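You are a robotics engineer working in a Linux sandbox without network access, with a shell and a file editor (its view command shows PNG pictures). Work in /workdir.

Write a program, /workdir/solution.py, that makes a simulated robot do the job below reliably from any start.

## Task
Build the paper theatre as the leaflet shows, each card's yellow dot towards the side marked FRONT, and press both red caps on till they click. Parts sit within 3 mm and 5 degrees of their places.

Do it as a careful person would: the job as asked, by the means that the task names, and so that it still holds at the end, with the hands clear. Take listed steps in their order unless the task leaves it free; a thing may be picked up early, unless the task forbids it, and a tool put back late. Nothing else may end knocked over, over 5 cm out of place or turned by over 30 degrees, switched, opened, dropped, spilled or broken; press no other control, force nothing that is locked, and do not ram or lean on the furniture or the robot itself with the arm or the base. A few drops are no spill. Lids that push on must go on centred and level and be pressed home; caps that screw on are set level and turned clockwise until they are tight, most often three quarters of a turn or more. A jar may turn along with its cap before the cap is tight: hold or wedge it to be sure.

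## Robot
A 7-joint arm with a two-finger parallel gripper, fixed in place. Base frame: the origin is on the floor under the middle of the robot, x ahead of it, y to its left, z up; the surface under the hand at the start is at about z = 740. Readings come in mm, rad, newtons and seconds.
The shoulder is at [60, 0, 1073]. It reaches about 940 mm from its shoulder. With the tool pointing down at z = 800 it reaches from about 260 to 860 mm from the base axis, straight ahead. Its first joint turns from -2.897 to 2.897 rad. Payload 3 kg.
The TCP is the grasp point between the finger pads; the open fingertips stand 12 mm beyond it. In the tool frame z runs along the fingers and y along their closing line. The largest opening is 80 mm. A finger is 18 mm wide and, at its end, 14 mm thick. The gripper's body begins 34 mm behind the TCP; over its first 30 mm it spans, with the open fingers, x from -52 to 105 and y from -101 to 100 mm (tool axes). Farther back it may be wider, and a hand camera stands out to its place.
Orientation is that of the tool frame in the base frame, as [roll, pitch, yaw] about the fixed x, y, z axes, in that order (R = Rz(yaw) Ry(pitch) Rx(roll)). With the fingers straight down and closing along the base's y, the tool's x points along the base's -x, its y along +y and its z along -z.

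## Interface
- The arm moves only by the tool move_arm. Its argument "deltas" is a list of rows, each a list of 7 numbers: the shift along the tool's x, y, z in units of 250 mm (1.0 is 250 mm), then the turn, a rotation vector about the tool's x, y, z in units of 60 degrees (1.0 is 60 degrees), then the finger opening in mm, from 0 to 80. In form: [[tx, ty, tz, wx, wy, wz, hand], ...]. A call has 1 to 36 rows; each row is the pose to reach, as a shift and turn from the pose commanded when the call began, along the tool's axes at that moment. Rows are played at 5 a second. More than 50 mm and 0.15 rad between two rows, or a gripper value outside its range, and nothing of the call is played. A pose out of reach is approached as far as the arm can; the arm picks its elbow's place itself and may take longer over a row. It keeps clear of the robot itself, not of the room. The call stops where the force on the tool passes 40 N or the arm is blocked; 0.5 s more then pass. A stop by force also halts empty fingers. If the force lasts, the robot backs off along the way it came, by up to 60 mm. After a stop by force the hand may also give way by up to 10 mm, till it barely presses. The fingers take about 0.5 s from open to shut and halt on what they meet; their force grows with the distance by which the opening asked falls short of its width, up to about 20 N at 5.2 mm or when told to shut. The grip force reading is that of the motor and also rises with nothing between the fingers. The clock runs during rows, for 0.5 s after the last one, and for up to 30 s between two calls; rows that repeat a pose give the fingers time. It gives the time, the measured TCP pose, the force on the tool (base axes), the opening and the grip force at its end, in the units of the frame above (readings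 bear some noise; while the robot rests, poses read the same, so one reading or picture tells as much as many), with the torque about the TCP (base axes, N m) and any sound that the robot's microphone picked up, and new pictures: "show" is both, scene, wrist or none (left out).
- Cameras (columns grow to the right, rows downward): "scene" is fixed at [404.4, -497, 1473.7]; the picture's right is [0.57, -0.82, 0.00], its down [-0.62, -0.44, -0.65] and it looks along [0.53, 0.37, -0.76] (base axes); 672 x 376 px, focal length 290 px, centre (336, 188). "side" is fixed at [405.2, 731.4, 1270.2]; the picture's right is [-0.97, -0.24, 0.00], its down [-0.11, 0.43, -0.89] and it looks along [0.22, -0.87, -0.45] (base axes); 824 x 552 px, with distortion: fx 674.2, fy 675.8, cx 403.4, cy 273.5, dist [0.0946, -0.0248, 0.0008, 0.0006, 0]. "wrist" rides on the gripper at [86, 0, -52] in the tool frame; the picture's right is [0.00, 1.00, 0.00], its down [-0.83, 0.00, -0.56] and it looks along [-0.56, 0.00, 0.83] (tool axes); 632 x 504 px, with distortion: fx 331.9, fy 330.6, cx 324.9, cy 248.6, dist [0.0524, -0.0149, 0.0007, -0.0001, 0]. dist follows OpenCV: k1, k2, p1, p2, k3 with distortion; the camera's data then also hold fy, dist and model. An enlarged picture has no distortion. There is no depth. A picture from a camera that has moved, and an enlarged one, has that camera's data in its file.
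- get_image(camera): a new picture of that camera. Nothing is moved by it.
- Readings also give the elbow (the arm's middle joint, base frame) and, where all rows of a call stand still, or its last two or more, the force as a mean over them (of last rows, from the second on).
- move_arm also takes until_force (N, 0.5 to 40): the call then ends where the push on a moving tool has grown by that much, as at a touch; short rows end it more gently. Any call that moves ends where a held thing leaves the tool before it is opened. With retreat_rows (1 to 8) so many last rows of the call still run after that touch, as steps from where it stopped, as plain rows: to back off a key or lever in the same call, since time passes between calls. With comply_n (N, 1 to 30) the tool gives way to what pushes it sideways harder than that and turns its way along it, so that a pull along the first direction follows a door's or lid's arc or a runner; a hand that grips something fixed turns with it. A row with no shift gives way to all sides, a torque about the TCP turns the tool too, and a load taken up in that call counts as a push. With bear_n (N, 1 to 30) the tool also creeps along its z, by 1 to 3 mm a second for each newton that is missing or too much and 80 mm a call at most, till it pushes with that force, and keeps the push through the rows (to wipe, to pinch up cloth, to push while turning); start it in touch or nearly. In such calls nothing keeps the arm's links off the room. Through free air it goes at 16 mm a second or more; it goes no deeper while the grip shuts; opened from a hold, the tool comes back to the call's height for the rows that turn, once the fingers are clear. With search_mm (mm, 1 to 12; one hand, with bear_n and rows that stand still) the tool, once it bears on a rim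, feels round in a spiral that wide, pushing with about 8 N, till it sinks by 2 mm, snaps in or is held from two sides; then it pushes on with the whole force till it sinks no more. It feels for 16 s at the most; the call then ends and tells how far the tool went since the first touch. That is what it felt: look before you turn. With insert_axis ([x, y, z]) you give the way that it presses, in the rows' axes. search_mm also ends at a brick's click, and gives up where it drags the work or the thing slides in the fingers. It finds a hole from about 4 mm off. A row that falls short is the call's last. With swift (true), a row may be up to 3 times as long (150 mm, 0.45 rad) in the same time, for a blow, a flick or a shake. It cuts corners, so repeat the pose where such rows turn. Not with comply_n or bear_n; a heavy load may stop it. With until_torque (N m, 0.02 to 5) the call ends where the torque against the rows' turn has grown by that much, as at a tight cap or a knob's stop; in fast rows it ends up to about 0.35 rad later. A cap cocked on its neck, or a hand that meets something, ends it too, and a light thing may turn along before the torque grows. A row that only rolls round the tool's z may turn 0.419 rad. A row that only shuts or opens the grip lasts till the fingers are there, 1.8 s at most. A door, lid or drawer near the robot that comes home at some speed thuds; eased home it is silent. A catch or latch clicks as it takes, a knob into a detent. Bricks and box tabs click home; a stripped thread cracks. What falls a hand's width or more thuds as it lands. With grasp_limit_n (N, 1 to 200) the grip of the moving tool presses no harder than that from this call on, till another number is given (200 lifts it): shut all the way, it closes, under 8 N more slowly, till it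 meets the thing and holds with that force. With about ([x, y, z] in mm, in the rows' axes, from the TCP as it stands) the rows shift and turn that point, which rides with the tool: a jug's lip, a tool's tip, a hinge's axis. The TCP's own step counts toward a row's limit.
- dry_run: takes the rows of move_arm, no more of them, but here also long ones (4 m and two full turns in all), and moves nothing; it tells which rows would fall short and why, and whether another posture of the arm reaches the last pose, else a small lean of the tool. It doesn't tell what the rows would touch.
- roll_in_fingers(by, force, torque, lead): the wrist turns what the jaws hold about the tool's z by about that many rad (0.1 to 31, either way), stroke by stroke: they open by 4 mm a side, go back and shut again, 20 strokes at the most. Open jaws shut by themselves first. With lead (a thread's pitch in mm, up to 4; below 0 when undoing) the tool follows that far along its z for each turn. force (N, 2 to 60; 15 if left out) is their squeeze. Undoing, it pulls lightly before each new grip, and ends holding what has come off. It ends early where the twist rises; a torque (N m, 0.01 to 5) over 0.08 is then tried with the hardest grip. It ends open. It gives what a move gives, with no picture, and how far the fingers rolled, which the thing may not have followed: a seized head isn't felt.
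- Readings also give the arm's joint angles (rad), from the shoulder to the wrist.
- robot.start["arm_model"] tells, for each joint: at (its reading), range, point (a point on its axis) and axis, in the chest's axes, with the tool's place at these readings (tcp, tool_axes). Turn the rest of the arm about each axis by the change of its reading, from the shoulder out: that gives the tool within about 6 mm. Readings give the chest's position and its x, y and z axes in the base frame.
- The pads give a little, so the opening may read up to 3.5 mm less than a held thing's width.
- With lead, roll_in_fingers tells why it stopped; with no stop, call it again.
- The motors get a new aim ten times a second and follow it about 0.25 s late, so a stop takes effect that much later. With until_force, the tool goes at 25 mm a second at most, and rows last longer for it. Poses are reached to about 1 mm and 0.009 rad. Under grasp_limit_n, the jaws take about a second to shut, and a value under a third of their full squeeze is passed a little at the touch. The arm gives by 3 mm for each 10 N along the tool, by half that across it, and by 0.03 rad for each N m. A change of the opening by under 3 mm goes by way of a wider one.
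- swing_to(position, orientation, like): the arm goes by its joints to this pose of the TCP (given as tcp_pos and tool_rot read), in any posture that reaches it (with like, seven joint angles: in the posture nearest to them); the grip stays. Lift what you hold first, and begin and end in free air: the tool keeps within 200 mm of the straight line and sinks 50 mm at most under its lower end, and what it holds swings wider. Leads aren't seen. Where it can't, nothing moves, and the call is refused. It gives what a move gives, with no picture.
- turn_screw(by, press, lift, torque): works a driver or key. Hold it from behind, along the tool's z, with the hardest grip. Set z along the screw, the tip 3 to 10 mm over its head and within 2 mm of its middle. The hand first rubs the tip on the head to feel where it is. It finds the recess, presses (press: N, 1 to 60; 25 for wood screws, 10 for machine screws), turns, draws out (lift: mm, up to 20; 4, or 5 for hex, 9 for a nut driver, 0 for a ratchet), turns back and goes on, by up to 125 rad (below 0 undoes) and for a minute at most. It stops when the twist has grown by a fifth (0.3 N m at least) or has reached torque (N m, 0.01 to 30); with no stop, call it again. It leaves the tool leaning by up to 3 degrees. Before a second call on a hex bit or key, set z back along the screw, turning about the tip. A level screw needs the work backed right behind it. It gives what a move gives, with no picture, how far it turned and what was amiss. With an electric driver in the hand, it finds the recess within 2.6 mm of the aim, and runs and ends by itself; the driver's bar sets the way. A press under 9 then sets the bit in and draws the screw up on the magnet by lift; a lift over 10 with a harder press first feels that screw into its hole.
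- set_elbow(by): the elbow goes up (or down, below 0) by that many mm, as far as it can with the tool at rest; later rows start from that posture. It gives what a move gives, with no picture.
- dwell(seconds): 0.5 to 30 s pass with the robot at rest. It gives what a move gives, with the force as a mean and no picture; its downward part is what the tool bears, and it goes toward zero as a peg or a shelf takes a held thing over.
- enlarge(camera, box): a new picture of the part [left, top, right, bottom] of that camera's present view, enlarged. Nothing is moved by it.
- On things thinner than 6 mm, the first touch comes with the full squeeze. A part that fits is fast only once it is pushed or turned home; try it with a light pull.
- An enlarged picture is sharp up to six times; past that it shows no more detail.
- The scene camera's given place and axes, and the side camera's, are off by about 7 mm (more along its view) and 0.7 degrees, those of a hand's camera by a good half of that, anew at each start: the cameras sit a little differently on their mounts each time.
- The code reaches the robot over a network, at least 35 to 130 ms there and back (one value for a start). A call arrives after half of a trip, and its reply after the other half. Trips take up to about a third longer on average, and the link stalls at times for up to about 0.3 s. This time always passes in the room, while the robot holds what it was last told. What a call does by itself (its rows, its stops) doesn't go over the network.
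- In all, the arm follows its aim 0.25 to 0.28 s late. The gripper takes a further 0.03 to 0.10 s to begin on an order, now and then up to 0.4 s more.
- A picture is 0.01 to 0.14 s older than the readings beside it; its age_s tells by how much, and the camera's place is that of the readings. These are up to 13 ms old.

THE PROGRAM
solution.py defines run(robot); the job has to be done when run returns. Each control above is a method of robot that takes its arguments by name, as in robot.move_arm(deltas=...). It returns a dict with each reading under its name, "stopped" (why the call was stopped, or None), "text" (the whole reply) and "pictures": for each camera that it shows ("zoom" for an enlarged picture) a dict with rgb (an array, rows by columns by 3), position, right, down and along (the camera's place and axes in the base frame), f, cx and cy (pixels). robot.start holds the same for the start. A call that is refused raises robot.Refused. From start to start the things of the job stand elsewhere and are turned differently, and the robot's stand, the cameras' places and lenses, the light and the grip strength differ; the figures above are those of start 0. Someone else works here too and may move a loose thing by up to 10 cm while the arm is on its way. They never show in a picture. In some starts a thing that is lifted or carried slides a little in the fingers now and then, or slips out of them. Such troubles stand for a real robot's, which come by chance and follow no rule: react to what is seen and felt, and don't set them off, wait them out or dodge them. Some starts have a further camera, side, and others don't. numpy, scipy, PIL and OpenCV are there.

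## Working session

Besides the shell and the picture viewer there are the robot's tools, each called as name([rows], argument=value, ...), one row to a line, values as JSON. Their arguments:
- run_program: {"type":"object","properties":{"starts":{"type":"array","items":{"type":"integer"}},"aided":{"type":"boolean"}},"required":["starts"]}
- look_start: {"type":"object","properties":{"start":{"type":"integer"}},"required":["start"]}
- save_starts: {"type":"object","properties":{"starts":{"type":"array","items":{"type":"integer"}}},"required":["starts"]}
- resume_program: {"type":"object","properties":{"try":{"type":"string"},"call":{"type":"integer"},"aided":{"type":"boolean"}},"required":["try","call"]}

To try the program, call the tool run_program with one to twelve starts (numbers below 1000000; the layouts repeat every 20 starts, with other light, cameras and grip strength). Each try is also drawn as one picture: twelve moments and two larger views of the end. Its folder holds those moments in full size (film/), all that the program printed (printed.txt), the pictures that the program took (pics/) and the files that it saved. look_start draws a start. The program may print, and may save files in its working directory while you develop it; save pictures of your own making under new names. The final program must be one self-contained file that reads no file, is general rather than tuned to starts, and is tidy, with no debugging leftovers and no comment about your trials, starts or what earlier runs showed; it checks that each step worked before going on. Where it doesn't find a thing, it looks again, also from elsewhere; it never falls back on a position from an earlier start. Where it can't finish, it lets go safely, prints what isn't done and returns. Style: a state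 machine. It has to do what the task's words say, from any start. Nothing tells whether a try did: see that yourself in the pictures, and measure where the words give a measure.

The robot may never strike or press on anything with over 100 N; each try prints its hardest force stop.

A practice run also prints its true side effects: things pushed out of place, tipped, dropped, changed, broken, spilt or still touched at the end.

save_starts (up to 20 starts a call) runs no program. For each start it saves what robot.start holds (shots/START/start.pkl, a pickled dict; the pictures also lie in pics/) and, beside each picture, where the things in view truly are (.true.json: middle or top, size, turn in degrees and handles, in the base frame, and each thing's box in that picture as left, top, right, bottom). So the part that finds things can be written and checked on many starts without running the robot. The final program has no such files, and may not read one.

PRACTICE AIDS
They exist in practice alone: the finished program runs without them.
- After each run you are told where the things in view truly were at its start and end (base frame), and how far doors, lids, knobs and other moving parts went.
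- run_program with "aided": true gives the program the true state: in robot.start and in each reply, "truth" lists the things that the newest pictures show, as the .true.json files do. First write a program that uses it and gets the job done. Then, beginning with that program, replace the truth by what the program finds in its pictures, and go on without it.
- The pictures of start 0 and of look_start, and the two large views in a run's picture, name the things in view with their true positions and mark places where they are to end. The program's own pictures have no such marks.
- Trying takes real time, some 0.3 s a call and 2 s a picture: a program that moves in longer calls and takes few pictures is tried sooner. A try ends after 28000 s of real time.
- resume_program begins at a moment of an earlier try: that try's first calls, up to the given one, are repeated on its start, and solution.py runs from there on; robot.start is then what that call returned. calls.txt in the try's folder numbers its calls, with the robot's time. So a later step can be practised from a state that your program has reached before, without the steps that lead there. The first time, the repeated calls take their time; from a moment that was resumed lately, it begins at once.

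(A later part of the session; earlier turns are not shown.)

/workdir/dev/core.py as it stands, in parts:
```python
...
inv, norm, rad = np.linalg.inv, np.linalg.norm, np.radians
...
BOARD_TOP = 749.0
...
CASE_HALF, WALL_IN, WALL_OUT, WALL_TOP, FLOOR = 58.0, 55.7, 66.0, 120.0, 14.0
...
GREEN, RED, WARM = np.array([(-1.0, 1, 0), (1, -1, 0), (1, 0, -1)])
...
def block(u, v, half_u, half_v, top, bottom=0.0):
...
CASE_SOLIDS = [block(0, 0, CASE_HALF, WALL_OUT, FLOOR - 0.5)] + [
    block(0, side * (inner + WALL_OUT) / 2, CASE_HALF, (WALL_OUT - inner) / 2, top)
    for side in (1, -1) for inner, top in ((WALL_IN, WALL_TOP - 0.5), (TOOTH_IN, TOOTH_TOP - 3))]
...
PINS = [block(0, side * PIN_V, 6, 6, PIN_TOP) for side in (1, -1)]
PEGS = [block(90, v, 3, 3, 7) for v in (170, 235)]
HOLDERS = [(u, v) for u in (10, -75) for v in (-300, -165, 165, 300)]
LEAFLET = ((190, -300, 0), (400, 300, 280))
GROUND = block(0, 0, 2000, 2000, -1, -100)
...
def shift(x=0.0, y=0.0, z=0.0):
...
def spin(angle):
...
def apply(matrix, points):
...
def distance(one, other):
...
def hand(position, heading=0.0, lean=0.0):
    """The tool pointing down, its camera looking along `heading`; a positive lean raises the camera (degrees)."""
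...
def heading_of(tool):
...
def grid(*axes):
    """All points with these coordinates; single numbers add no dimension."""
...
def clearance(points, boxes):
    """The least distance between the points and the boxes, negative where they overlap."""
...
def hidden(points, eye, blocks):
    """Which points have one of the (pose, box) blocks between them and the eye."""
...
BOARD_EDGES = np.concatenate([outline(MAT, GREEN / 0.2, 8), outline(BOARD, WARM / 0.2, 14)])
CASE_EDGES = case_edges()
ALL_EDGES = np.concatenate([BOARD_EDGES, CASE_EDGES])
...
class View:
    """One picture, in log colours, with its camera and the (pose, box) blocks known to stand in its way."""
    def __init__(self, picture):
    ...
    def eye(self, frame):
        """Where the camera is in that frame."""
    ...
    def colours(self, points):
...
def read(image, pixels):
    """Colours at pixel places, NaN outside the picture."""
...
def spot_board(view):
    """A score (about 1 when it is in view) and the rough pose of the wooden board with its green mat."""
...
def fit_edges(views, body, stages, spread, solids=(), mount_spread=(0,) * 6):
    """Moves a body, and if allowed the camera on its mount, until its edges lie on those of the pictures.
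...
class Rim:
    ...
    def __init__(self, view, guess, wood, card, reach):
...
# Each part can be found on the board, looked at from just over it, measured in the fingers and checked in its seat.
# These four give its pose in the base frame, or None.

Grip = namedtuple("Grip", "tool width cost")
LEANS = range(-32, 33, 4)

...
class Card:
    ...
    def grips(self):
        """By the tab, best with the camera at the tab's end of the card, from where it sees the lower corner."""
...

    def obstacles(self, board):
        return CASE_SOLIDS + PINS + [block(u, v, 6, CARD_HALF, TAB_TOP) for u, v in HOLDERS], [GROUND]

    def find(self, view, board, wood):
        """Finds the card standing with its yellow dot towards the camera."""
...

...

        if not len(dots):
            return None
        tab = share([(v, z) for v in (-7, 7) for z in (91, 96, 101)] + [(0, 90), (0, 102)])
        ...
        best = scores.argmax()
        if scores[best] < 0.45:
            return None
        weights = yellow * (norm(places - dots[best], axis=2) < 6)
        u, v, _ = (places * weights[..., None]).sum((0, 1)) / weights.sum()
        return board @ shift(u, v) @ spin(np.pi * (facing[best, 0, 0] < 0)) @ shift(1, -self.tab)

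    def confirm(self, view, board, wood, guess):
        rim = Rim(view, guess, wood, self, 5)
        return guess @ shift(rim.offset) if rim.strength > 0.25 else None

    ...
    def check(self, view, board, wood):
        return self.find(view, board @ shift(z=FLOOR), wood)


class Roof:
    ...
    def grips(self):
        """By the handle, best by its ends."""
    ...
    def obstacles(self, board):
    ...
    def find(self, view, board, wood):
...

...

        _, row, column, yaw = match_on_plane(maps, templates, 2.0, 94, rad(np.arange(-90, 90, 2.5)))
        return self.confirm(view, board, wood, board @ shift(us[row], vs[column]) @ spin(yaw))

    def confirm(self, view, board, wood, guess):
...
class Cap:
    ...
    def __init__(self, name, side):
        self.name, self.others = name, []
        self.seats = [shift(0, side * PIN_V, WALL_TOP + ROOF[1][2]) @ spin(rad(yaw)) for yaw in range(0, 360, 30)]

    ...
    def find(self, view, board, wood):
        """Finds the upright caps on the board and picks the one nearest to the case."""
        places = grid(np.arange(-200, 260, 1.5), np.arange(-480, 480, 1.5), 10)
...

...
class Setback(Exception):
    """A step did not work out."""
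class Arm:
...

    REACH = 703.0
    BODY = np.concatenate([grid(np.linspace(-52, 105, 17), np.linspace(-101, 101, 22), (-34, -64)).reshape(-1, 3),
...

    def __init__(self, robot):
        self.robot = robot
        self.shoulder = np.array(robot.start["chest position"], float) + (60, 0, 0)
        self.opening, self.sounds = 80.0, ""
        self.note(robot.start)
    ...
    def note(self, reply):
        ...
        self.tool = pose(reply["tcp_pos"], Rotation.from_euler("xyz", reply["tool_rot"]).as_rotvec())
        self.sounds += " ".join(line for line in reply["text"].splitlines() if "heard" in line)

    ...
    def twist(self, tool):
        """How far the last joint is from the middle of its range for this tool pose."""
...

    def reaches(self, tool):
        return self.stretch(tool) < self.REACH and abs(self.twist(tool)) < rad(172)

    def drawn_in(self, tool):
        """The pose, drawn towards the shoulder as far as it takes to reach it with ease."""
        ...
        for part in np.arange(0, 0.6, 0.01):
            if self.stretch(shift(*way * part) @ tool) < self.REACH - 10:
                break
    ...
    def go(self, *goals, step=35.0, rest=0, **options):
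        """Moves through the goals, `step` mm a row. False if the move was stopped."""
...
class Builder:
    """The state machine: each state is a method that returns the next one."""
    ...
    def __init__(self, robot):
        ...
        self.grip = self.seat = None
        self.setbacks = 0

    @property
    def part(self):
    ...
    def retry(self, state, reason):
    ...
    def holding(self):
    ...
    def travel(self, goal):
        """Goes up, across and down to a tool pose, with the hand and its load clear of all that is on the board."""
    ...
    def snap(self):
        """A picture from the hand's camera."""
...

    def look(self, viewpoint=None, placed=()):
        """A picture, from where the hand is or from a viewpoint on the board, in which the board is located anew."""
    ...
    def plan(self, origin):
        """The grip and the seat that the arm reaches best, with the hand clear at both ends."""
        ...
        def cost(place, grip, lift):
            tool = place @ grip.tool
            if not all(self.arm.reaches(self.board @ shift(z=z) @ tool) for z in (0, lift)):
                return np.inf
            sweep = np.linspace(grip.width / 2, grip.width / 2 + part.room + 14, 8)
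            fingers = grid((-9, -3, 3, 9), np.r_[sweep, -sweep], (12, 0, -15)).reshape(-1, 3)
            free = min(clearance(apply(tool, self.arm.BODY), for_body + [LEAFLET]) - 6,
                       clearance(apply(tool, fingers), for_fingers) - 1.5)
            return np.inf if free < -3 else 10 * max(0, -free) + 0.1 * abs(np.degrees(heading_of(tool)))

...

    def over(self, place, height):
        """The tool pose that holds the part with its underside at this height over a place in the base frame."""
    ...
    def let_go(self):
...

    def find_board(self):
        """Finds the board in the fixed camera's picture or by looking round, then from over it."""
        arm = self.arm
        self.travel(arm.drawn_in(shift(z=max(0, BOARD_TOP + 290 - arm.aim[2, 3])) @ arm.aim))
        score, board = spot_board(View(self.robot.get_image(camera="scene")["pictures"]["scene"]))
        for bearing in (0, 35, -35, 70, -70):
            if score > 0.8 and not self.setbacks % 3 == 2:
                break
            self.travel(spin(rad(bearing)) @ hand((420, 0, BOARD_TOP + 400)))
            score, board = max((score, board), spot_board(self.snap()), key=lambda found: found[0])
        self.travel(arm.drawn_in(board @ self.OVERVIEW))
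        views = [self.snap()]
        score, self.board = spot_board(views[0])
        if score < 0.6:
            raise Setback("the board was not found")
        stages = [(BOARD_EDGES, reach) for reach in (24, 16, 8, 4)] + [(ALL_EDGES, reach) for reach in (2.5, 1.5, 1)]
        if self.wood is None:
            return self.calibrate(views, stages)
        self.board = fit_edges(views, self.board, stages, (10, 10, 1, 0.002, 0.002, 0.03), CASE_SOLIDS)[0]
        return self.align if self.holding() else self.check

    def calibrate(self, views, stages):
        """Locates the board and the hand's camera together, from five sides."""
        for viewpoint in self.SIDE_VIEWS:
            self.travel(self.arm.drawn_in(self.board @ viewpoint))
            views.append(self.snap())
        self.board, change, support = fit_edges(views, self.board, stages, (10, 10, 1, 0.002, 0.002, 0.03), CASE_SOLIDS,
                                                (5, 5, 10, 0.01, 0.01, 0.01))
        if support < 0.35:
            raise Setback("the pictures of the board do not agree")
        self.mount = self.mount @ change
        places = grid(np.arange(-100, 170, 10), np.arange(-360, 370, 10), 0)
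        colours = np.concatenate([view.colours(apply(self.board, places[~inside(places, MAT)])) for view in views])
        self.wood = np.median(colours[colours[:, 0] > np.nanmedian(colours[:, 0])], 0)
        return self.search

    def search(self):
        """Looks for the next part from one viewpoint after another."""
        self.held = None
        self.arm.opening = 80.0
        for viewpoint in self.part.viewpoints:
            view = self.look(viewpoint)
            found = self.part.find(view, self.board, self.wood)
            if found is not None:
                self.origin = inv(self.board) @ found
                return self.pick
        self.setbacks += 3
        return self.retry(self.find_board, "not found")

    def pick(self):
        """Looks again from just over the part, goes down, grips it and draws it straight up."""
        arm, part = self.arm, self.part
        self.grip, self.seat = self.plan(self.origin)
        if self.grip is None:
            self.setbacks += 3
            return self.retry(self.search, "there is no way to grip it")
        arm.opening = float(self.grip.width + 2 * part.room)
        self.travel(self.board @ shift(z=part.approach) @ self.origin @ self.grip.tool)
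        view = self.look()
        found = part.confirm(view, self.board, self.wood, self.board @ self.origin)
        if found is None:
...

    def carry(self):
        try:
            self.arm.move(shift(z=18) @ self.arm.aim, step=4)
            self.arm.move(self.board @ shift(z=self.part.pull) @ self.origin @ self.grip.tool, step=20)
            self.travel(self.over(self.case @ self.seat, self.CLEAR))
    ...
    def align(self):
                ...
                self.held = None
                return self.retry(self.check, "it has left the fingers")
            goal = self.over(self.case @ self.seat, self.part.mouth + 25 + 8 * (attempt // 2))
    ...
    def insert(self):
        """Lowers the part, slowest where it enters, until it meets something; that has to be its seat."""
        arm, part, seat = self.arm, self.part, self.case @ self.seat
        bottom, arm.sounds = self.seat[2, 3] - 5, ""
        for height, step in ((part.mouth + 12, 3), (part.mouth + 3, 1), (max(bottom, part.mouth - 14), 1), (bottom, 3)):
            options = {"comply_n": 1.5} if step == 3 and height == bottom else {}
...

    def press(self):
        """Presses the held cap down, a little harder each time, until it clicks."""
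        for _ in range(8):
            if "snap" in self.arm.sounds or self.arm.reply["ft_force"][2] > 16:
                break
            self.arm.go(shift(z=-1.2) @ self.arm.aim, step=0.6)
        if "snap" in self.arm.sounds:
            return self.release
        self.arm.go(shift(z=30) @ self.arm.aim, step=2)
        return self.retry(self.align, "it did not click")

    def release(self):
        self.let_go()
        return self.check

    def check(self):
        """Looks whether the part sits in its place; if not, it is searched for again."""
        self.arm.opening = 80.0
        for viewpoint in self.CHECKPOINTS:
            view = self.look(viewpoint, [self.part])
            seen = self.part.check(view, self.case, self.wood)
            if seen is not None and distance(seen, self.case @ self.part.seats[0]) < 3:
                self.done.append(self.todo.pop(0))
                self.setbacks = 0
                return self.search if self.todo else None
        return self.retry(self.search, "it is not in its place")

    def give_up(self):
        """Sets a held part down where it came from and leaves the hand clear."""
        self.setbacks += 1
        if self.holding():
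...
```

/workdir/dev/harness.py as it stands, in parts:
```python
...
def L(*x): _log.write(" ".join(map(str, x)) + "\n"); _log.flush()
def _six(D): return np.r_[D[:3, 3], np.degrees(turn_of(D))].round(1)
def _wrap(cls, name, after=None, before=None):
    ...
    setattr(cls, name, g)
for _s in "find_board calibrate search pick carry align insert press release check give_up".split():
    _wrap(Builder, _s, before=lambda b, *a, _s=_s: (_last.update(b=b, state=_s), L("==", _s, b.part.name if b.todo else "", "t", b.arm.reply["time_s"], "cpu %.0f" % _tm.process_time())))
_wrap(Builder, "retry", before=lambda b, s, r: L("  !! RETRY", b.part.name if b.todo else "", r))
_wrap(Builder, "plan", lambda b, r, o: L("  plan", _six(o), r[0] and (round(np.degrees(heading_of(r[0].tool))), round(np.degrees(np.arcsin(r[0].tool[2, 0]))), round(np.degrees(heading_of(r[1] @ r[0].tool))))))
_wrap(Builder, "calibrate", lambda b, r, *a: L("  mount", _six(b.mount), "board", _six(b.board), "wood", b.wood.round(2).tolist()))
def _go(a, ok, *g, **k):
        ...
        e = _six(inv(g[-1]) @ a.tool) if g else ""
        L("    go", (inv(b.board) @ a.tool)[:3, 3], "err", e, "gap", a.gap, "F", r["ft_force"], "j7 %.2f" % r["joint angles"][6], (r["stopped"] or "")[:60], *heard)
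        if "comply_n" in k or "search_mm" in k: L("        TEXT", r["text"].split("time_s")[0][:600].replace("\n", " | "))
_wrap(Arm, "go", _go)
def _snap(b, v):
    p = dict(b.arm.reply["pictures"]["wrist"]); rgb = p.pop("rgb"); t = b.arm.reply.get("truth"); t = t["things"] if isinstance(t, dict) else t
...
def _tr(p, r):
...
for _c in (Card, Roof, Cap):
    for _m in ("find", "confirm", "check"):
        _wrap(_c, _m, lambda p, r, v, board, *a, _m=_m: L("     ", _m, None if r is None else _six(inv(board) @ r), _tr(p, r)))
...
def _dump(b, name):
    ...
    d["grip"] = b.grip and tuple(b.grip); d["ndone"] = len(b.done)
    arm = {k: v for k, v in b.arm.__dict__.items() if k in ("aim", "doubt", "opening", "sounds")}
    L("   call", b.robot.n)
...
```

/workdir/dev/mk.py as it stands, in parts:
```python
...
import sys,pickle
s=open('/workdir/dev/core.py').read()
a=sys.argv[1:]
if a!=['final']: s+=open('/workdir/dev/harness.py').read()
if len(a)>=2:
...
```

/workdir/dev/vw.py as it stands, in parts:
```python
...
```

View /workdir/pics/m.png

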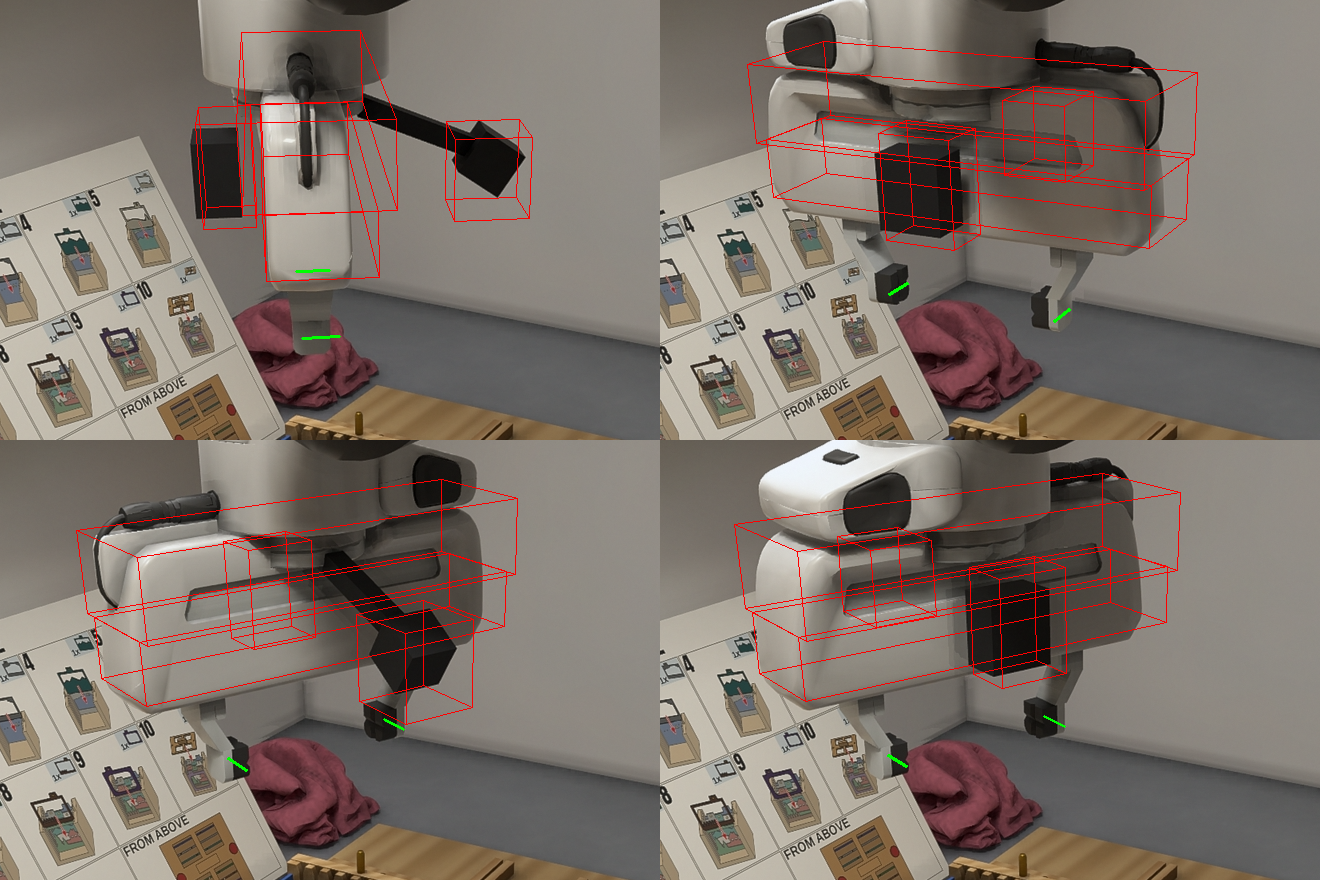

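```bash
cd /workdir; python - <<'E'
s=open('dev/core.py').read()
old=s[s.index("    REACH = 703.0"):s.index("    def __init__(self, robot):\n        self.robot = robot\n        self.shoulder")]
new='''    EASY_REACH, FULL_REACH = 695.0, 716.0
    BODY = np.concatenate([grid(*axes).reshape(-1, 3) for axes in (
        (np.linspace(-24, 24, 5), np.linspace(-101, 101, 21), (-35, -60)),    # the hand
        ((-32, 32), np.linspace(-101, 101, 21), (-80, -104)),
        ((-52, -38, 68, 80, 92, 105), (-17, -6, 6, 17), (-35, -55, -75)),     # the camera and the box opposite
        ((-75, 0, 75), (-75, 0, 75), (-115, -165, -220)))])                   # the wrist

'''
s=s.replace(old,new)
s=s.replace('''    def reaches(self, tool):
        return self.stretch(tool) < self.REACH and abs(self.twist(tool)) < rad(172)
''','''    def strain(self, tool):
        """A cost for this tool pose: 0 within easy reach, infinite out of reach."""
        stretch = self.stretch(tool)
        if stretch > self.FULL_REACH or abs(self.twist(tool)) > rad(172):
            return np.inf
        return 0.3 * max(0, stretch - self.EASY_REACH) ** 2
''')
s=s.replace("< self.REACH - 10:","< self.EASY_REACH:")
s=s.replace('''            if not all(self.arm.reaches(self.board @ shift(z=z) @ tool) for z in (0, lift)):
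                return np.inf
''','''            strain = max(self.arm.strain(self.board @ shift(z=z) @ tool) for z in (0, lift))
            if strain == np.inf:
                return strain
''')
s=s.replace("return np.inf if free < -3 else 10 * max(0, -free) + 0.1 * abs(np.degrees(heading_of(tool)))","return np.inf if free < -3 else strain + 10 * max(0, -free) + 0.1 * abs(np.degrees(heading_of(tool)))")
s=s.replace("LEANS = range(-32, 33, 4)","LEANS = range(-48, 49, 4)")
open('dev/core.py','w').write(s)
E
python dev/t_plan.py
```

```text
0 [628. -30.] 0 [  60.    0. 1073.] 90/0 -90/0 -90/0 90/0 -90/4 90/0 90/0 -90/0 0/0>0 15/0>15 0/0>0 0.2
1 [628. -80.] 0 [  60.   -0. 1073.] 90/0 -90/0 -90/0 90/0 -90/4 90/0 90/0 -90/0 0/0>0 15/0>15 0/0>0 0.2
2 [571.70562748 387.36038969] 45 [  60.   -0. 1073.] 90/0 -90/0 -90/0 90/0 -90/4 90/0 90/0 -90/0 0/-4>0 15/0>15 0/0>0 0.2
3 [500.70562748 458.36038969] 45 [  60.   -0. 1073.] 90/0 -90/0 -90/0 90/0 -90/4 90/0 90/0 -90/0 0/0>0 15/0>15 0/0>0 0.2
4 [ 628. -130.] 0 [  60.    0. 1073.] 90/0 -90/0 -90/0 90/0 -90/4 90/0 90/0 -90/0 0/0>0 15/0>15 0/0>0 0.2
5 [ 628. -130.] 0 [  60.    0. 1073.] 90/0 -90/0 -90/0 90/0 -90/4 90/0 90/0 -90/0 0/0>0 15/0>15 0/0>0 0.2
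6 [ 628. -180.] 0 [  60.    0. 1073.] 90/0 -90/0 -90/0 90/0 -90/4 90/0 90/0 -90/0 0/0>0 15/0>15 0/0>0 0.2
7 [535.70562748 422.36038969] 45 [  60.   -0. 1073.] 90/0 -90/0 -90/0 90/0 -90/4 90/0 90/0 -90/0 0/0>0 15/0>15 0/0>0 0.2
8 [535.70562748 422.36038969] 45 [  60.    0. 1073.] 90/0 -90/0 -90/0 90/0 -90/4 90/0 90/0 -90/0 0/0>0 15/0>15 0/0>0 0.2
9 [535.70562748 422.36038969] 45 [  60.    0. 1073.] 90/0 -90/0 -90/0 90/0 -90/4 90/0 90/0 -90/0 0/0>0 15/0>15 0/0>0 0.2
10 [628. -30.] 0 [  60.   -0. 1073.] 90/0 -90/0 -90/0 90/0 -90/4 90/0 90/0 -90/0 0/0>0 15/0>15 0/0>0 0.2
11 [628. -80.] 0 [  60.    0. 1073.] 90/0 -90/0 -90/0 90/0 -90/4 90/0 90/0 -90/0 0/0>0 15/0>15 0/0>0 0.2
12 [500.70562748 458.36038969] 45 [  60.    0. 1073.] 90/0 -90/0 -90/0 90/0 -90/4 90/0 90/0 -90/0 0/0>0 15/0>15 0/0>0 0.2
13 [628.  20.] 0 [  60.    0. 1073.] 90/0 -90/0 -90/0 90/0 -90/4 90/0 90/0 -90/0 0/0>0 15/0>15 0/0>0 0.2
14 [641.70562748 387.36038969] 45 [  60.    0. 1073.] 90/28 -90/0 -90/0 90/0 -90/4 90/0 90/0 -90/0 180/32>180 15/0>15 0/-4>0 0.2
15 [628. -80.] 0 [  60.    0. 1073.] 90/0 -90/0 -90/0 90/0 -90/4 90/0 90/0 -90/0 0/0>0 15/0>15 0/0>0 0.2
16 [ 628. -130.] 0 [  60.   -0. 1073.] 90/0 -90/0 -90/0 90/0 -90/4 90/0 90/0 -90/0 0/0>0 15/0>15 0/0>0 0.2
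17 [500.70562748 529.36038969] 45 [  60.   -0. 1073.] 90/0 -90/0 -90/0 90/0 -90/4 90/0 90/0 -90/12 0/-8>0 -30/-16>0 0/-20>0 0.3
18 [535.70562748 493.36038969] 45 [  60.    0. 1073.] 90/0 -90/0 -90/0 90/0 -90/4 90/0 90/0 -90/0 0/-12>0 45/-8>15 0/-12>0 0.3
19 [ 628. -180.] 0 [  60.    0. 1073.] 90/0 -90/0 -90/0 90/0 -90/4 90/0 90/0 -90/0 0/0>0 15/0>15 0/0>0 0.2
```

```bash
cd /workdir; cat > dev/t_cover.py <<'E'
from lay import *
import time
for n in map(int,sys.argv[1:]):
    r,B,_=layout(n); b=Builder(r); b.board=B; parts=b.todo[:]
    print('layout',n,'(rows u 160..-10, columns v 345..85 | roof rows u 112..78, v -300..-160)'); t0=time.time()
    for i,u in enumerate(range(160,-11,-14)):
        line=''
        b.todo=parts[9:]; p=b.part
        for v in range(345,80,-13):
            p.others=[B@shift(90,235)] if norm((u-90,v-235))>20 else []
            blocked=clearance(np.array([[u,v,5.]]),PEGS+[block(a,c,10,30,13) for a,c in HOLDERS]+[block(0,0,70,75,100)])<9
            if blocked: line+=' '; continue
            g,s=b.plan(shift(u,v)); line+='X' if g is None else str(int(abs(np.degrees(np.arcsin(g.tool[2,0])))//10))
        line+='   | '
        b.todo=parts[8:]
        if i<5:
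          for v in range(-150,-301,-15):
            g,s=b.plan(shift(112-8*i,v)); line+='X' if g is None else str(int(abs(np.degrees(np.arcsin(g.tool[2,0])))//10))
        print(line)
    print(time.time()-t0)
E
cd dev; python t_cover.py 17 14 0
```

```text
layout 17 (rows u 160..-10, columns v 345..85 | roof rows u 112..78, v -300..-160)
XXXXXXXXXXXXXXXXXXXXX   | 00111111122
XXXXXXXXXX444442XXXXX   | 00000111111
XXXX444444444424XXXXX   | 00000000111
X4444433333333344XXXX   | 00000000001
4444333222322131444XX   | 00000000000
44332222  121  1234XX   | 
332222231111000000234   | 
2222211110000000002XX   | 
2211111000000000002XX   | 
11111000000000XX202XX   | 
1      0000      02XX   | 
1      0000      12XX   | 
0      0000      12XX   | 
27.17746114730835
layout 14 (rows u 160..-10, columns v 345..85 | roof rows u 112..78, v -300..-160)
433XXXXXXXXXXXXXXXXXX   | XX334444XXX
2222222222222222XXXXX   | XX2334444XX
2212111111111111XXXXX   | XX22334444X
11111111111000004XXXX   | XX222334444
11110001001000000000X   | 23222234444
00000000  000  110004   | 
000000000000000000234   | 
0000000000000000002XX   | 
0000000000000000202XX   | 
00000000000000XX202XX   | 
0      0000      02XX   | 
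0      0000      12XX   | 
0      0000      12XX   | 
25.480677604675293
layout 0 (rows u 160..-10, columns v 345..85 | roof rows u 112..78, v -300..-160)
0222XXXXXXXXXXXXXXXXX   | 00000000000
0002222222222221XXXXX   | 00000000000
0000001111111111XXXXX   | 00000000000
00000000000000004XXXX   | 00000000000
00000001001000000000X   | 00000000000
00000000  000  100004   | 
000000000000000000234   | 
0000000000000000002XX   | 
0000000000000000002XX   | 
00000000000000XX202XX   | 
0      0000      02XX   | 
0      0000      12XX   | 
0      0000      12XX   | 
34.9086639881134
```

```bash
cd /workdir; python - <<'E'
s=open('dev/core.py').read()
def rep(a,b,n=1):
    global s
    assert s.count(a)>=1,(a,s.count(a)); s=s.replace(a,b)
def between(a,b,new):
    global s
    i=s.index(a); j=s.index(b,i); s=s[:i]+new+s[j:]
rep("LEAFLET = ((190, -300, 0), (400, 300, 280))","LEAFLET = [((180 + 0.7 * z, -330, 0), (450, 330, z + 30)) for z in range(0, 270, 30)]")
rep("for_body + [LEAFLET]","for_body + LEAFLET")
rep("# These four give its pose in the base frame, or None.","# The first gives a list of poses in the base frame, the others one pose or None.")
# cards
rep("    def obstacles(self, board):\n        return CASE_SOLIDS + PINS + [block(u, v, 6","    def obstacles(self, others):\n        return CASE_SOLIDS + PINS + [block(u, v, 6")
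rep("        if not len(dots):\n            return None","        if not len(dots):\n            return []")
rep("        if scores[best] < 0.45:\n            return None","        if scores[best] < 0.45:\n            return []")
rep("        return board @ shift(u, v) @ spin(np.pi * (facing[best, 0, 0] < 0)) @ shift(1, -self.tab)","        return [board @ shift(u, v) @ spin(np.pi * (facing[best, 0, 0] < 0)) @ shift(1, -self.tab)]")
rep("        return self.find(view, board @ shift(z=FLOOR), wood)","        return next(iter(self.find(view, board @ shift(z=FLOOR), wood)), None)")
# roof
rep("    def obstacles(self, board):\n        return CASE_SOLIDS + PINS + [block(u, v, 10","    def obstacles(self, others):\n        return CASE_SOLIDS + PINS + [block(u, v, 10")
rep("        return self.confirm(view, board, wood, board @ shift(us[row], vs[column]) @ spin(yaw))","        roof = self.confirm(view, board, wood, board @ shift(us[row], vs[column]) @ spin(yaw))\n        return [] if roof is None else [roof]")
# cap
rep('        self.name, self.others = name, []\n','        self.name = name\n')
rep("    def obstacles(self, board):\n        small = [block(*apply(inv(board), other[:3, 3])[:2], 9, 9, 20) for other in self.others]","    def obstacles(self, others):\n        small = [block(*other[:2, 3], 9, 9, 20) for other in others]")
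between('        """Finds the upright caps on the board and picks','    def confirm(self, view, board, wood, guess):\n        guesses = [guess @ shift(u, v) for','''        """Finds the caps that stand on the board."""
        places = grid(np.arange(-200, 260, 1.5), np.arange(-480, 480, 1.5), 10)
        red = np.nan_to_num((view.colours(apply(board, places)) - wood) @ RED) > 0.45
        theatre = [(np.eye(4), block(0, 0, 62, 74, 150))]
        red &= ~hidden(places.reshape(-1, 3), view.eye(board), theatre).reshape(red.shape)
        blobs = cv2.GaussianBlur(np.float32(red), (0, 0), 4) * (cv2.blur(np.float32(red), (41, 41)) < 0.35)
        caps = []
        while blobs.max() > 0.45:
            place = places.reshape(-1, 3)[blobs.argmax()]
            blobs[norm(places - place, axis=2) < 15] = 0
            cap = self.confirm(view, board, wood, board @ shift(*place[:2]))
            if cap is not None and all(distance(cap, other) > 10 for other in caps):
                caps.append(cap)
        return caps

''')
between("    def look(self, viewpoint=None","    def over(self, place, height):",'''    def look(self, viewpoint=None, placed=(), board_needed=True):
        """A picture, from where the hand is or from a viewpoint on the board, in which the board is located anew."""
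        if viewpoint is not None:
            self.travel(self.arm.drawn_in(self.board @ viewpoint))
        view = self.snap()
        parts = [(self.board @ part.seats[0], part) for part in (*self.done, *placed)]
        parts += [(view.tool @ self.held, self.part)] if self.holding() else []
        fingers = view.blocks
        view.blocks = fingers + [(frame, box) for frame, part in parts for box in part.solids]
        stages = [(ALL_EDGES, reach) for reach in (4, 2, 1)]
        board, _, support = fit_edges([view], self.board, stages, (5, 5, 3, 0.004, 0.004, 0.01), CASE_SOLIDS)
        if support > 0.25:
            self.board = board
            self.case = fit_edges([view], board, [(CASE_EDGES, 1)], (0.5, 0.5, 0, 0, 0, 0.005), CASE_SOLIDS)[0]
        elif board_needed:
            raise Setback("the board is not where it was")
        view.blocks = fingers
        return view

    def plan(self, origins):
        """Chooses the piece, the grip and the seat that the arm reaches best, with the hand clear at both ends."""
        part, best = self.part, np.inf

        def cost(place, grip, lift):
            tool = place @ grip.tool
            strain = max(self.arm.strain(self.board @ shift(z=z) @ tool) for z in (0, lift))
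            if strain >= best:
                return np.inf
            sweep = np.linspace(grip.width / 2, grip.width / 2 + part.room + 14, 8)
            fingers = grid((-9, -3, 3, 9), np.r_[sweep, -sweep], (12, 0, -15)).reshape(-1, 3)
            free = min(clearance(apply(tool, self.arm.BODY), for_body + LEAFLET) - 6,
                       clearance(apply(tool, fingers), for_fingers) - 1.5)
            return np.inf if free < -3 else strain + 10 * max(0, -free) + 0.1 * abs(np.degrees(heading_of(tool)))

        for origin in origins:
            for_body, for_fingers = part.obstacles([other for other in origins if other is not origin])
            for grip in sorted(part.grips(), key=lambda grip: grip.cost):
                to_pick = grip.cost + cost(origin, grip, part.pull) if grip.cost < best else np.inf
                for seat in part.seats if to_pick < best else ():
                    total = to_pick + cost(seat, grip, self.CLEAR - seat[2, 3])
                    if total < best:
                        best, self.origin, self.grip, self.seat = total, origin, grip, seat
        return best < np.inf

''')
between("    def find_board(self):","    def calibrate(self",'''    def find_board(self):
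        """Looks for the board with the fixed camera."""
        arm = self.arm
        self.travel(arm.drawn_in(shift(z=max(0, BOARD_TOP + 290 - arm.aim[2, 3])) @ arm.aim))
        score, board = spot_board(View(self.robot.get_image(camera="scene")["pictures"]["scene"]))
        if score < 0.8:
            return self.look_round
        self.board = board
        return self.locate_board

    def look_round(self):
        """Looks for the board with the hand's camera, from high up on all sides."""
        found = []
        for bearing in (-70, -35, 0, 35, 70):
            self.travel(spin(rad(bearing)) @ hand((420, 0, BOARD_TOP + 400)))
            found.append(spot_board(self.snap()))
        score, board = max(found, key=lambda sighting: sighting[0])
        if score < 0.6:
            return self.retry(self.find_board, "the board was not found")
        self.board = board
        return self.locate_board

    def locate_board(self):
        """Locates the board from over it."""
        self.travel(self.arm.drawn_in(self.board @ self.OVERVIEW))
        views = [self.snap()]
        score, board = spot_board(views[0])
        if score < 0.6:
            return self.retry(self.look_round, "the board is not where it was seen")
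        self.board = board
        stages = [(BOARD_EDGES, reach) for reach in (24, 16, 8, 4)] + [(ALL_EDGES, reach) for reach in (2.5, 1.5, 1)]
        if self.wood is None:
            return self.calibrate(views, stages)
        self.board = fit_edges(views, board, stages, (10, 10, 1, 0.002, 0.002, 0.03), CASE_SOLIDS)[0]
        self.case = self.board
        return self.align if self.holding() else self.search

''')
between("    def search(self):","        arm.opening = float(self.grip.width",'''    def search(self):
        """Looks for the next part from one viewpoint after another; one that was carried may be in its seat."""
        self.held, self.arm.opening = None, 80.0
        if self.carried:
            return self.check
        problem = "it was not found"
        for viewpoint in self.part.viewpoints:
            view = self.look(viewpoint)
            origins = [inv(self.board) @ found for found in self.part.find(view, self.board, self.wood)]
            if self.plan(origins):
                return self.pick
            if origins:
                problem = "there is no way to grip it"
        self.setbacks += 3
        return self.retry(self.find_board, problem)

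    def pick(self):
        """Looks again from just over the part, goes down and grips it."""
        arm, part = self.arm, self.part
''')
rep("        view = self.look()\n        found = part.confirm","        view = self.look(board_needed=False)\n        found = part.confirm")
rep("    def carry(self):\n        try:",'    def carry(self):\n        """Draws the part straight up and takes it over its seat."""\n        self.carried = True\n        try:')
rep("        self.setbacks = 0\n\n    @property","        self.carried = False  # the part has been taken up since its seat was last looked at\n        self.setbacks = 0\n\n    @property")
rep('return self.retry(self.check, "it has left the fingers")','return self.retry(self.search, "it has left the fingers")')
between("    def press(self):","    def give_up(self):",'''    def press(self):
        """Presses the held cap down, a little harder each time, until it clicks."""
        for _ in range(8):
            if self.arm.clicked or self.arm.reply["ft_force"][2] > 16:
                break
            self.arm.go(shift(z=-1.2) @ self.arm.aim, step=0.6)
        return self.release

    def release(self):
        self.let_go()
        return self.check

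    def check(self):
        """Looks whether the part sits in its place. If not, or if it is a cap that has not clicked, it is redone."""
        part, self.arm.opening = self.part, 80.0
        for viewpoint in self.CHECKPOINTS:
            view = self.look(viewpoint, [part])
            seen = part.check(view, self.case, self.wood)
            if seen is not None and distance(seen, self.case @ part.seats[0]) < 3:
                break
        else:
            self.carried = False
            return self.retry(self.search, "it is not in its place")
        if isinstance(part, Cap) and not self.arm.clicked:
            return self.retry(self.pick if self.plan([inv(self.board) @ seen]) else self.give_up, "it did not click")
        self.done.append(self.todo.pop(0))
        self.carried, self.setbacks = False, 0
        return self.search if self.todo else None

''')
rep('self.opening, self.sounds = 80.0, ""','self.opening, self.clicked = 80.0, False')
rep('''        self.sounds += " ".join(line for line in reply["text"].splitlines() if "heard" in line)''','''        self.clicked |= any("heard" in line and "snap" in line for line in reply["text"].splitlines())''')
rep('        bottom, arm.sounds = self.seat[2, 3] - 5, ""\n','        bottom, arm.clicked = self.seat[2, 3] - 5, False\n')
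rep("        self.carried = True\n","        self.carried, self.arm.clicked = True, False\n")
open('dev/core.py','w').write(s)
h=open('dev/harness.py').read()
h=h.replace('"find_board calibrate search','"find_board look_round locate_board calibrate search')
i=h.index('_wrap(Builder, "plan"'); j=h.index('\n',i)
h=h[:i]+'_wrap(Builder, "plan", lambda b, r, o: o and L("  plan", len(o), r and (_six(b.origin), round(np.degrees(heading_of(b.grip.tool))), round(np.degrees(np.arcsin(b.grip.tool[2, 0]))), round(np.degrees(heading_of(b.seat @ b.grip.tool))))))'+h[j:]
h=h.replace('for _m in ("find", "confirm", "check"):','_wrap(_c, "find", lambda p, r, v, board, *a: L("      find", *[f"{_six(inv(board) @ q)} {_tr(p, q)}" for q in r]))\n    for _m in ("confirm",):')
h=h.replace('"sounds"','"clicked"')
h=h.replace('''\n        if "comply_n" in k or "search_mm" in k: L("        TEXT", r["text"].split("time_s")[0][:600].replace("\\n", " | "))''','')
h=h.replace('"gap", a.gap, "F"','"gap", a.gap, r["grip_force"], "F"')
open('dev/harness.py','w').write(h)
E
sed -i 's/g,s=b.plan(shift(u,v));/g=b.grip if b.plan([shift(u,v)]) else None;/; s/g,s=b.plan(shift(112-8\*i,v));/g=b.grip if b.plan([shift(112-8*i,v)]) else None;/' dev/t_cover.py; python dev/mk.py; cd dev; python t_cover.py 17
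```

```text
1102 lines
layout 17 (rows u 160..-10, columns v 345..85 | roof rows u 112..78, v -300..-160)
XXXXXXXXX444444442XXX   | 00111111122
XXXXXXX4444444422XXXX   | 00000111111
XXXX4444433322222XXXX   | 00000000111
X44444333222222111XXX   | 00000000001
4444333222222131404XX   | 00000000000
44332222  111  1234XX   | 
332222211111000000234   | 
2222211110000000002XX   | 
2211111000000000002XX   | 
11111000000000XX202XX   | 
1      0000      02XX   | 
1      0000      12XX   | 
0      0000      12XX   | 
32.776586294174194
```

run_program(starts=[17,4], aided=true)

```text
start 17: the program ran to its end; ended at 555 s after 272 calls; force stops 0; side effects: none; picture: runs/024_start17/film.png
truly, at the start (base frame, mm): window card middle [294.0, 747.0, 801.0], turned -45.0 degrees; fence card middle [331.0, 593.0, 801.0], turned -45.0 degrees; fir tree card middle [564.0, 359.0, 801.0], turned -45.0 degrees; cottage card middle [624.0, 419.0, 801.0], turned -45.0 degrees; snow hill card middle [235.0, 688.0, 801.0], turned -45.0 degrees; mountain card middle [391.0, 653.0, 801.0], turned -45.0 degrees; cloud card middle [660.0, 264.0, 801.0], turned -45.0 degrees; night sky card middle [720.0, 324.0, 801.0], turned -45.0 degrees; theatre roof middle [714.0, 460.0, 761.0], turned -45.0 degrees; pin cap middle [398.0, 759.0, 759.0], turned 135.0 degrees; pin cap middle [462.0, 721.0, 759.0], turned 1.0 degrees; theatre case middle [501.0, 529.0, 817.0], turned -45.0 degrees; paper theatre board middle [522.0, 550.0, 751.0], turned -45.0 degrees
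truly, at the end (base frame, mm): window card middle [469.0, 497.0, 815.0], turned -45.0 degrees; fence card middle [477.0, 507.0, 815.0], turned -45.0 degrees; fir tree card middle [487.0, 516.0, 815.0], turned -45.0 degrees; cottage card middle [495.0, 525.0, 815.0], turned -45.0 degrees; snow hill card middle [505.0, 534.0, 815.0], turned -45.0 degrees; mountain card middle [514.0, 544.0, 815.0], turned -45.0 degrees; cloud card middle [524.0, 552.0, 815.0], turned -45.0 degrees; night sky card middle [533.0, 561.0, 815.0], turned -45.0 degrees; theatre roof middle [500.0, 529.0, 881.0], turned -45.0 degrees; pin cap middle [407.0, 777.0, 758.0], turned 146.0 degrees; pin cap middle [462.0, 721.0, 759.0], turned 1.0 degrees; yellow baby t-shirt middle [433.0, 967.0, 771.0], its own corners (two of the hem, then the upper outer ends) [[404.0, 896.0, 741.0], [439.0, 950.0, 742.0], [520.0, 983.0, 746.0], [344.0, 1000.0, 741.0]], the middle of its top edge [448.0, 1057.0, 749.0], 23% lying open; theatre case middle [500.0, 529.0, 817.0], turned -45.0 degrees; paper theatre leaflet middle [670.0, 770.0, 873.0], turned -50.0 degrees; paper theatre board middle [522.0, 550.0, 751.0], turned -45.0 degrees
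left cap: it stopped 14 mm short of its seat
left cap: it stopped 15 mm short of its seat
left cap: it stopped 15 mm short of its seat
left cap: it stopped 15 mm short of its seat
left cap: it stopped 15 mm short of its seat
left cap: it stopped 15 mm short of its seat
left cap: it stopped 16 mm short of its seat
left cap: it stopped 16 mm short of its seat
left cap: it stopped 15 mm short of its seat
not done: left cap, right cap

start 4: the program ran to its end; ended at 529 s after 256 calls; force stops 0; side effects: none; picture: runs/024_start4/film.png
truly, at the start (base frame, mm): window card middle [636.0, 170.0, 801.0], turned -90.0 degrees; fence card middle [553.0, 35.0, 801.0], turned -90.0 degrees; fir tree card middle [553.0, -295.0, 801.0], turned -90.0 degrees; cottage card middle [638.0, -295.0, 801.0], turned -90.0 degrees; snow hill card middle [553.0, 170.0, 801.0], turned -90.0 degrees; mountain card middle [638.0, 35.0, 801.0], turned -90.0 degrees; cloud card middle [553.0, -430.0, 801.0], turned -90.0 degrees; night sky card middle [638.0, -430.0, 801.0], turned -90.0 degrees; theatre roof middle [714.0, -412.0, 761.0], turned 93.0 degrees; pin cap middle [718.0, 105.0, 759.0], turned 90.0 degrees; pin cap middle [718.0, 40.0, 759.0], turned 90.0 degrees; theatre case middle [628.0, -130.0, 817.0], turned -90.0 degrees
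truly, at the end (base frame, mm): window card middle [582.0, -129.0, 815.0], turned -90.0 degrees; fence card middle [595.0, -130.0, 815.0], turned -90.0 degrees; fir tree card middle [608.0, -129.0, 815.0], turned -90.0 degrees; cottage card middle [621.0, -130.0, 815.0], turned -90.0 degrees; snow hill card middle [635.0, -129.0, 815.0], turned -90.0 degrees; mountain card middle [647.0, -129.0, 815.0], turned -90.0 degrees; cloud card middle [660.0, -130.0, 815.0], turned -90.0 degrees; night sky card middle [673.0, -130.0, 815.0], turned -90.0 degrees; theatre roof middle [628.0, -129.0, 881.0], turned 90.0 degrees; pin cap middle [628.0, -69.0, 886.0], turned 114.0 degrees; pin cap middle [628.0, -190.0, 886.0], turned 90.0 degrees; theatre case middle [628.0, -129.0, 817.0], turned -90.0 degrees; paper theatre board middle [658.0, -130.0, 751.0], turned -90.0 degrees; paper theatre leaflet middle [900.0, -119.0, 873.0], turned -90.0 degrees
cloud card: it stopped 5 mm short of its seat
the theatre is built
```

```bash
cd /workdir; awk '/== search left cap/,/== give_up/' runs/024_start17/log.txt | grep -v "^   call" | cut -c1-190 | head -52; echo; awk '/== align cloud/,/== release cloud/' runs/024_start4/log.txt | cut -c1-190 | head -30;  python - <<'E'
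import sys; sys.path.insert(0,'/workdir/dev')
from vw import *
v=views('024_start17')
v=[m for m in v if m['part']=='left cap']
sheet([rgb(m)[60:400,130:510] for m in v[1:4]],3,sc=1.3)
E
```

```text
== search left cap t 443.0 cpu 7
    go [ 44.6 193.9 201.2] err [ 0.5 -0.8 -1.2 -0.   0.  -0. ] gap 79.7 0.0 F [0.3, -1.0, 0.4] j7 0.45 
   #45 board [-0.3 -0.6  0.2  0.  -0.   0.1] support 0.94
      case [ 0.  0. -0.] support 0.60
      shape support 1.00
      confirm [109.3 163.2   0.    0.    0.    0. ] truth [-0.7  0.1 -0.1] tilt 0
      shape support 1.00
      confirm [ 90.3 235.4  -0.    0.    0.    0. ] truth [-0.   0.1 -0.1] tilt 0
      find [109.3 163.2   0.    0.    0.    0. ] truth [-0.7  0.1 -0.1] tilt 0 [ 90.3 235.4  -0.    0.    0.    0. ] truth [-0.   0.1 -0.1] tilt 0
  plan 2 (array([ 90.3, 235.4,  -0. ,   0. ,   0. ,   0. ]), 0, -20, 0)
== pick left cap t 446.6 cpu 8
    go [ 84.2 235.4  54.6] err [ 3.1  0.  -2.9  0.   0.2  0.3] gap 31.9 0.1 F [0.5, -0.2, 0.0] j7 0.66 
   #46 board [-0.5 -0.3  0.2  0.  -0.   0. ] support 0.95
      case [ 0. -0.  0.] support 0.00
      shape support 0.95
      confirm [ 90.4 235.6   0.    0.   -0.    0. ] truth [ 0.3  0.2 -0.4] tilt 0
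    go [ 89.3 234.5  24.6] err [-0.5 -1.   1.5  0.   0.2  0.3] gap 31.9 0.1 F [0.3, 1.1, -0.3] j7 0.65 
    go [ 89.1 235.1  18. ] err [-0.8 -0.5  0.2 -0.1  0.2 -0.1] gap 31.9 0.1 F [0.5, -0.3, 0.5] j7 0.64 
    go [ 88.9 235.   18. ] err  gap 17.1 22.1 F [-0.2, 0.7, 0.3] j7 0.65 
== carry left cap t 456.5 cpu 8
    go [ 88.3 235.4  35.3] err [ 0.5 -0.   0.5 -0.2 -0.4 -0.1] gap 17.1 22.4 F [-0.6, 0.1, 0.1] j7 0.65 
    go [ 88.2 235.7  58.4] err [-0.1  0.1 -0.5 -0.3 -0.3 -0.1] gap 17.1 22.2 F [-0.1, 0.6, -0.5] j7 0.64 
    go [ -1.4  61.2 182.7] err [ 0.1  0.2  0.2  0.2 -0.  -0.2] gap 17.1 21.8 F [0.0, 0.6, 0.2] j7 0.49 
== align left cap t 461.9 cpu 8
    go [ -2.4  61.2 179.1] err [ 1.3  0.2  0.4  0.2 -0.  -0.3] gap 17.1 22.7 F [0.7, -0.2, 0.4] j7 0.49 
   #47 board [ 1.5  1.3 -1.3 -0.  -0.1 -0.2] support 0.86
      case [-0.  0. -0.] support 0.30
      shape support 0.71
      measure [-0.   0.   1.4 -0.   0.  -0. ] truth [ 0.3  0.  -0.4] tilt 0
    go [ -1.2  61.3 178.7] err [-0.1  0.2 -0.1 -0.2  0.2  0.1] gap 17.1 22.6 F [0.8, -0.3, -0.7] j7 0.50 
   #48 board [ 1.6  0.2 -1.1 -0.  -0.1  0.1] support 0.86
      case [-0.  0. -0.] support 0.27
      shape support 0.71
      measure [-0.  0.  0. -0.  0. -0.] truth [ 0.7 -0.1 -1.4] tilt 0
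== insert left cap t 465.2 cpu 8
    go [ -1.1  61.9 164.8] err [ 0.2  0.9  0.8 -0.1  0.1  0.2] gap 17.1 22.4 F [0.3, -0.2, -0.2] j7 0.51 
    go [ -0.2  61.6 156.4] err [-0.9  0.6  0.5  0.4  0.   0.2] gap 17.1 21.9 F [-0.1, -0.8, -0.7] j7 0.53 
    go [ -1.   62.1 156.6] err [ -6.1   1.1 -15.8   0.4   0.    0.2] gap 17.1 22.0 F [0.1, -0.2, 0.4] j7 0.53 stopped in row 5: the force on the tool changed by as much a
    go [ -0.   61.7 173.1] err [-0.7 -0.3  0.7 -0.   0.   0. ] gap 17.1 22.4 F [-1.1, -0.2, -0.7] j7 0.51 
  !! RETRY left cap it stopped 14 mm short of its seat
== align left cap t 472.6 cpu 8
    go [ -1.5  60.4 179.4] err [-0.  -0.6 -0.8 -0.3 -0.2 -0.2] gap 17.1 21.7 F [0.0, 1.2, -0.5] j7 0.49 
   #49 board [ 0.3  0.1 -0.8  0.  -0.  -0. ] support 0.77
      case [-0.  0. -0.] support 0.27
      shape support 0.76
      measure [-0.  0. -0. -0.  0. -0.] truth [ 0.5 -0.1 -0.9] tilt 1
== insert left cap t 474.2 cpu 8
    go [ -2.1  61.6 165.3] err [ 0.9  0.7  0.  -0.3  0.  -0.2] gap 17.1 22.1 F [-0.2, 0.2, 0.1] j7 0.50 
    go [ -1.8  59.6 157.9] err [ 0.1 -1.3 -1.4 -0.3 -0.1 -0.2] gap 17.1 22.2 F [0.3, 0.3, 0.0] j7 0.51 
    go [ -1.8  59.7 157.4] err [ -5.5  -1.2 -16.9  -0.3   0.   -0.2] gap 17.1 22.2 F [0.0, 0.1, 0.5] j7 0.51 stopped in row 5: the force on the tool changed by as much a
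    go [ -1.8  59.9 172.7] err [ 0.3  0.1  0.9  0.  -0.   0.1] gap 17.1 22.2 F [0.7, -0.2, -0.6] j7 0.49 
  !! RETRY left cap it stopped 15 mm short of its seat

== align cloud card t 89.8 cpu 4
    go [ 31.9  27.1 246.9] err [ 0.2 -0.6  1.4 -0.  -0.1  0.1] gap 1.2 33.2 F [0.0, 0.4, -0.1] j7 1.31 
   #11 board [-1.1  0.  -0.  -0.  -0.1 -0.1] support 0.75
      case [ 0. -0. -0.] support 0.69
      rim offset -0.25 strength 0.77
      rim score 3.46
      measure [-0.3  4.  -1.7  2.2 -0.  -0. ] truth [ 0.5 -0.1 -1.4] tilt 3
   call 45
== insert cloud card t 91.9 cpu 4
    go [ 31.8  26.6 235.8] err [-0.2 -1.   0.3 -0.  -0.3 -0.1] gap 1.2 33.3 F [-0.2, -0.2, -0.1] j7 1.34 
    go [ 33.5  26.5 226.9] err [-0.3  0.7  0.2 -0.  -0.4 -0. ] gap 1.2 32.9 F [-0.3, 0.5, 0.4] j7 1.34 
    go [ 31.9  27.2 209.8] err [ 0.4 -0.9  0.2 -0.  -0.4 -0. ] gap 1.2 33.0 F [0.1, -0.5, 0.0] j7 1.33 
    go [ 33.4  28.1 123. ] err [  0.9   0.6 -10.   -0.   -0.3  -0. ] gap 1.2 33.1 F [0.0, -0.1, 0.2] j7 1.28 stopped in row 32: the force on the tool changed by as much 
    go [ 33.   28.5 244.1] err [ 0.2 -0.4 -0.2 -0.  -0.   0. ] gap 1.2 32.9 F [-0.1, 0.0, -0.7] j7 1.35 
  !! RETRY cloud card it stopped 5 mm short of its seat
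   call 50
== align cloud card t 113.3 cpu 4
    go [ 32.9  26.9 249.3] err [ 0.   0.1 -0.3  0.2  0.3 -0. ] gap 1.2 33.2 F [0.6, -0.4, -0.1] j7 1.34 
   #12 board [ 0.6 -0.1 -0.5 -0.   0.  -0.1] support 0.71
      case [ 0.  -0.  -0.1] support 0.69
      rim offset 0.25 strength 0.82
      rim score 3.82
      measure [ 0.2 -1.  -4.5  0.1  0.   0. ] truth [-0.4 -0.1 -1.1] tilt 1
    go [ 32.8  28.4 254.3] err [ 0.4  0.2 -0.8 -0.  -0.2 -0.1] gap 1.2 32.7 F [-0.6, -0.8, -0.1] j7 1.35 
   #13 board [ 0.1 -0.3  0.2 -0.  -0.   0. ] support 0.72
      case [ 0.  -0.  -0.1] support 0.69
      rim offset 0.0 strength 0.85
      rim score 3.76
      measure [ 0.  -0.2 -0.1 -0.   0.  -0. ] truth [-0.   0.3 -0.3] tilt 0
   call 54
```

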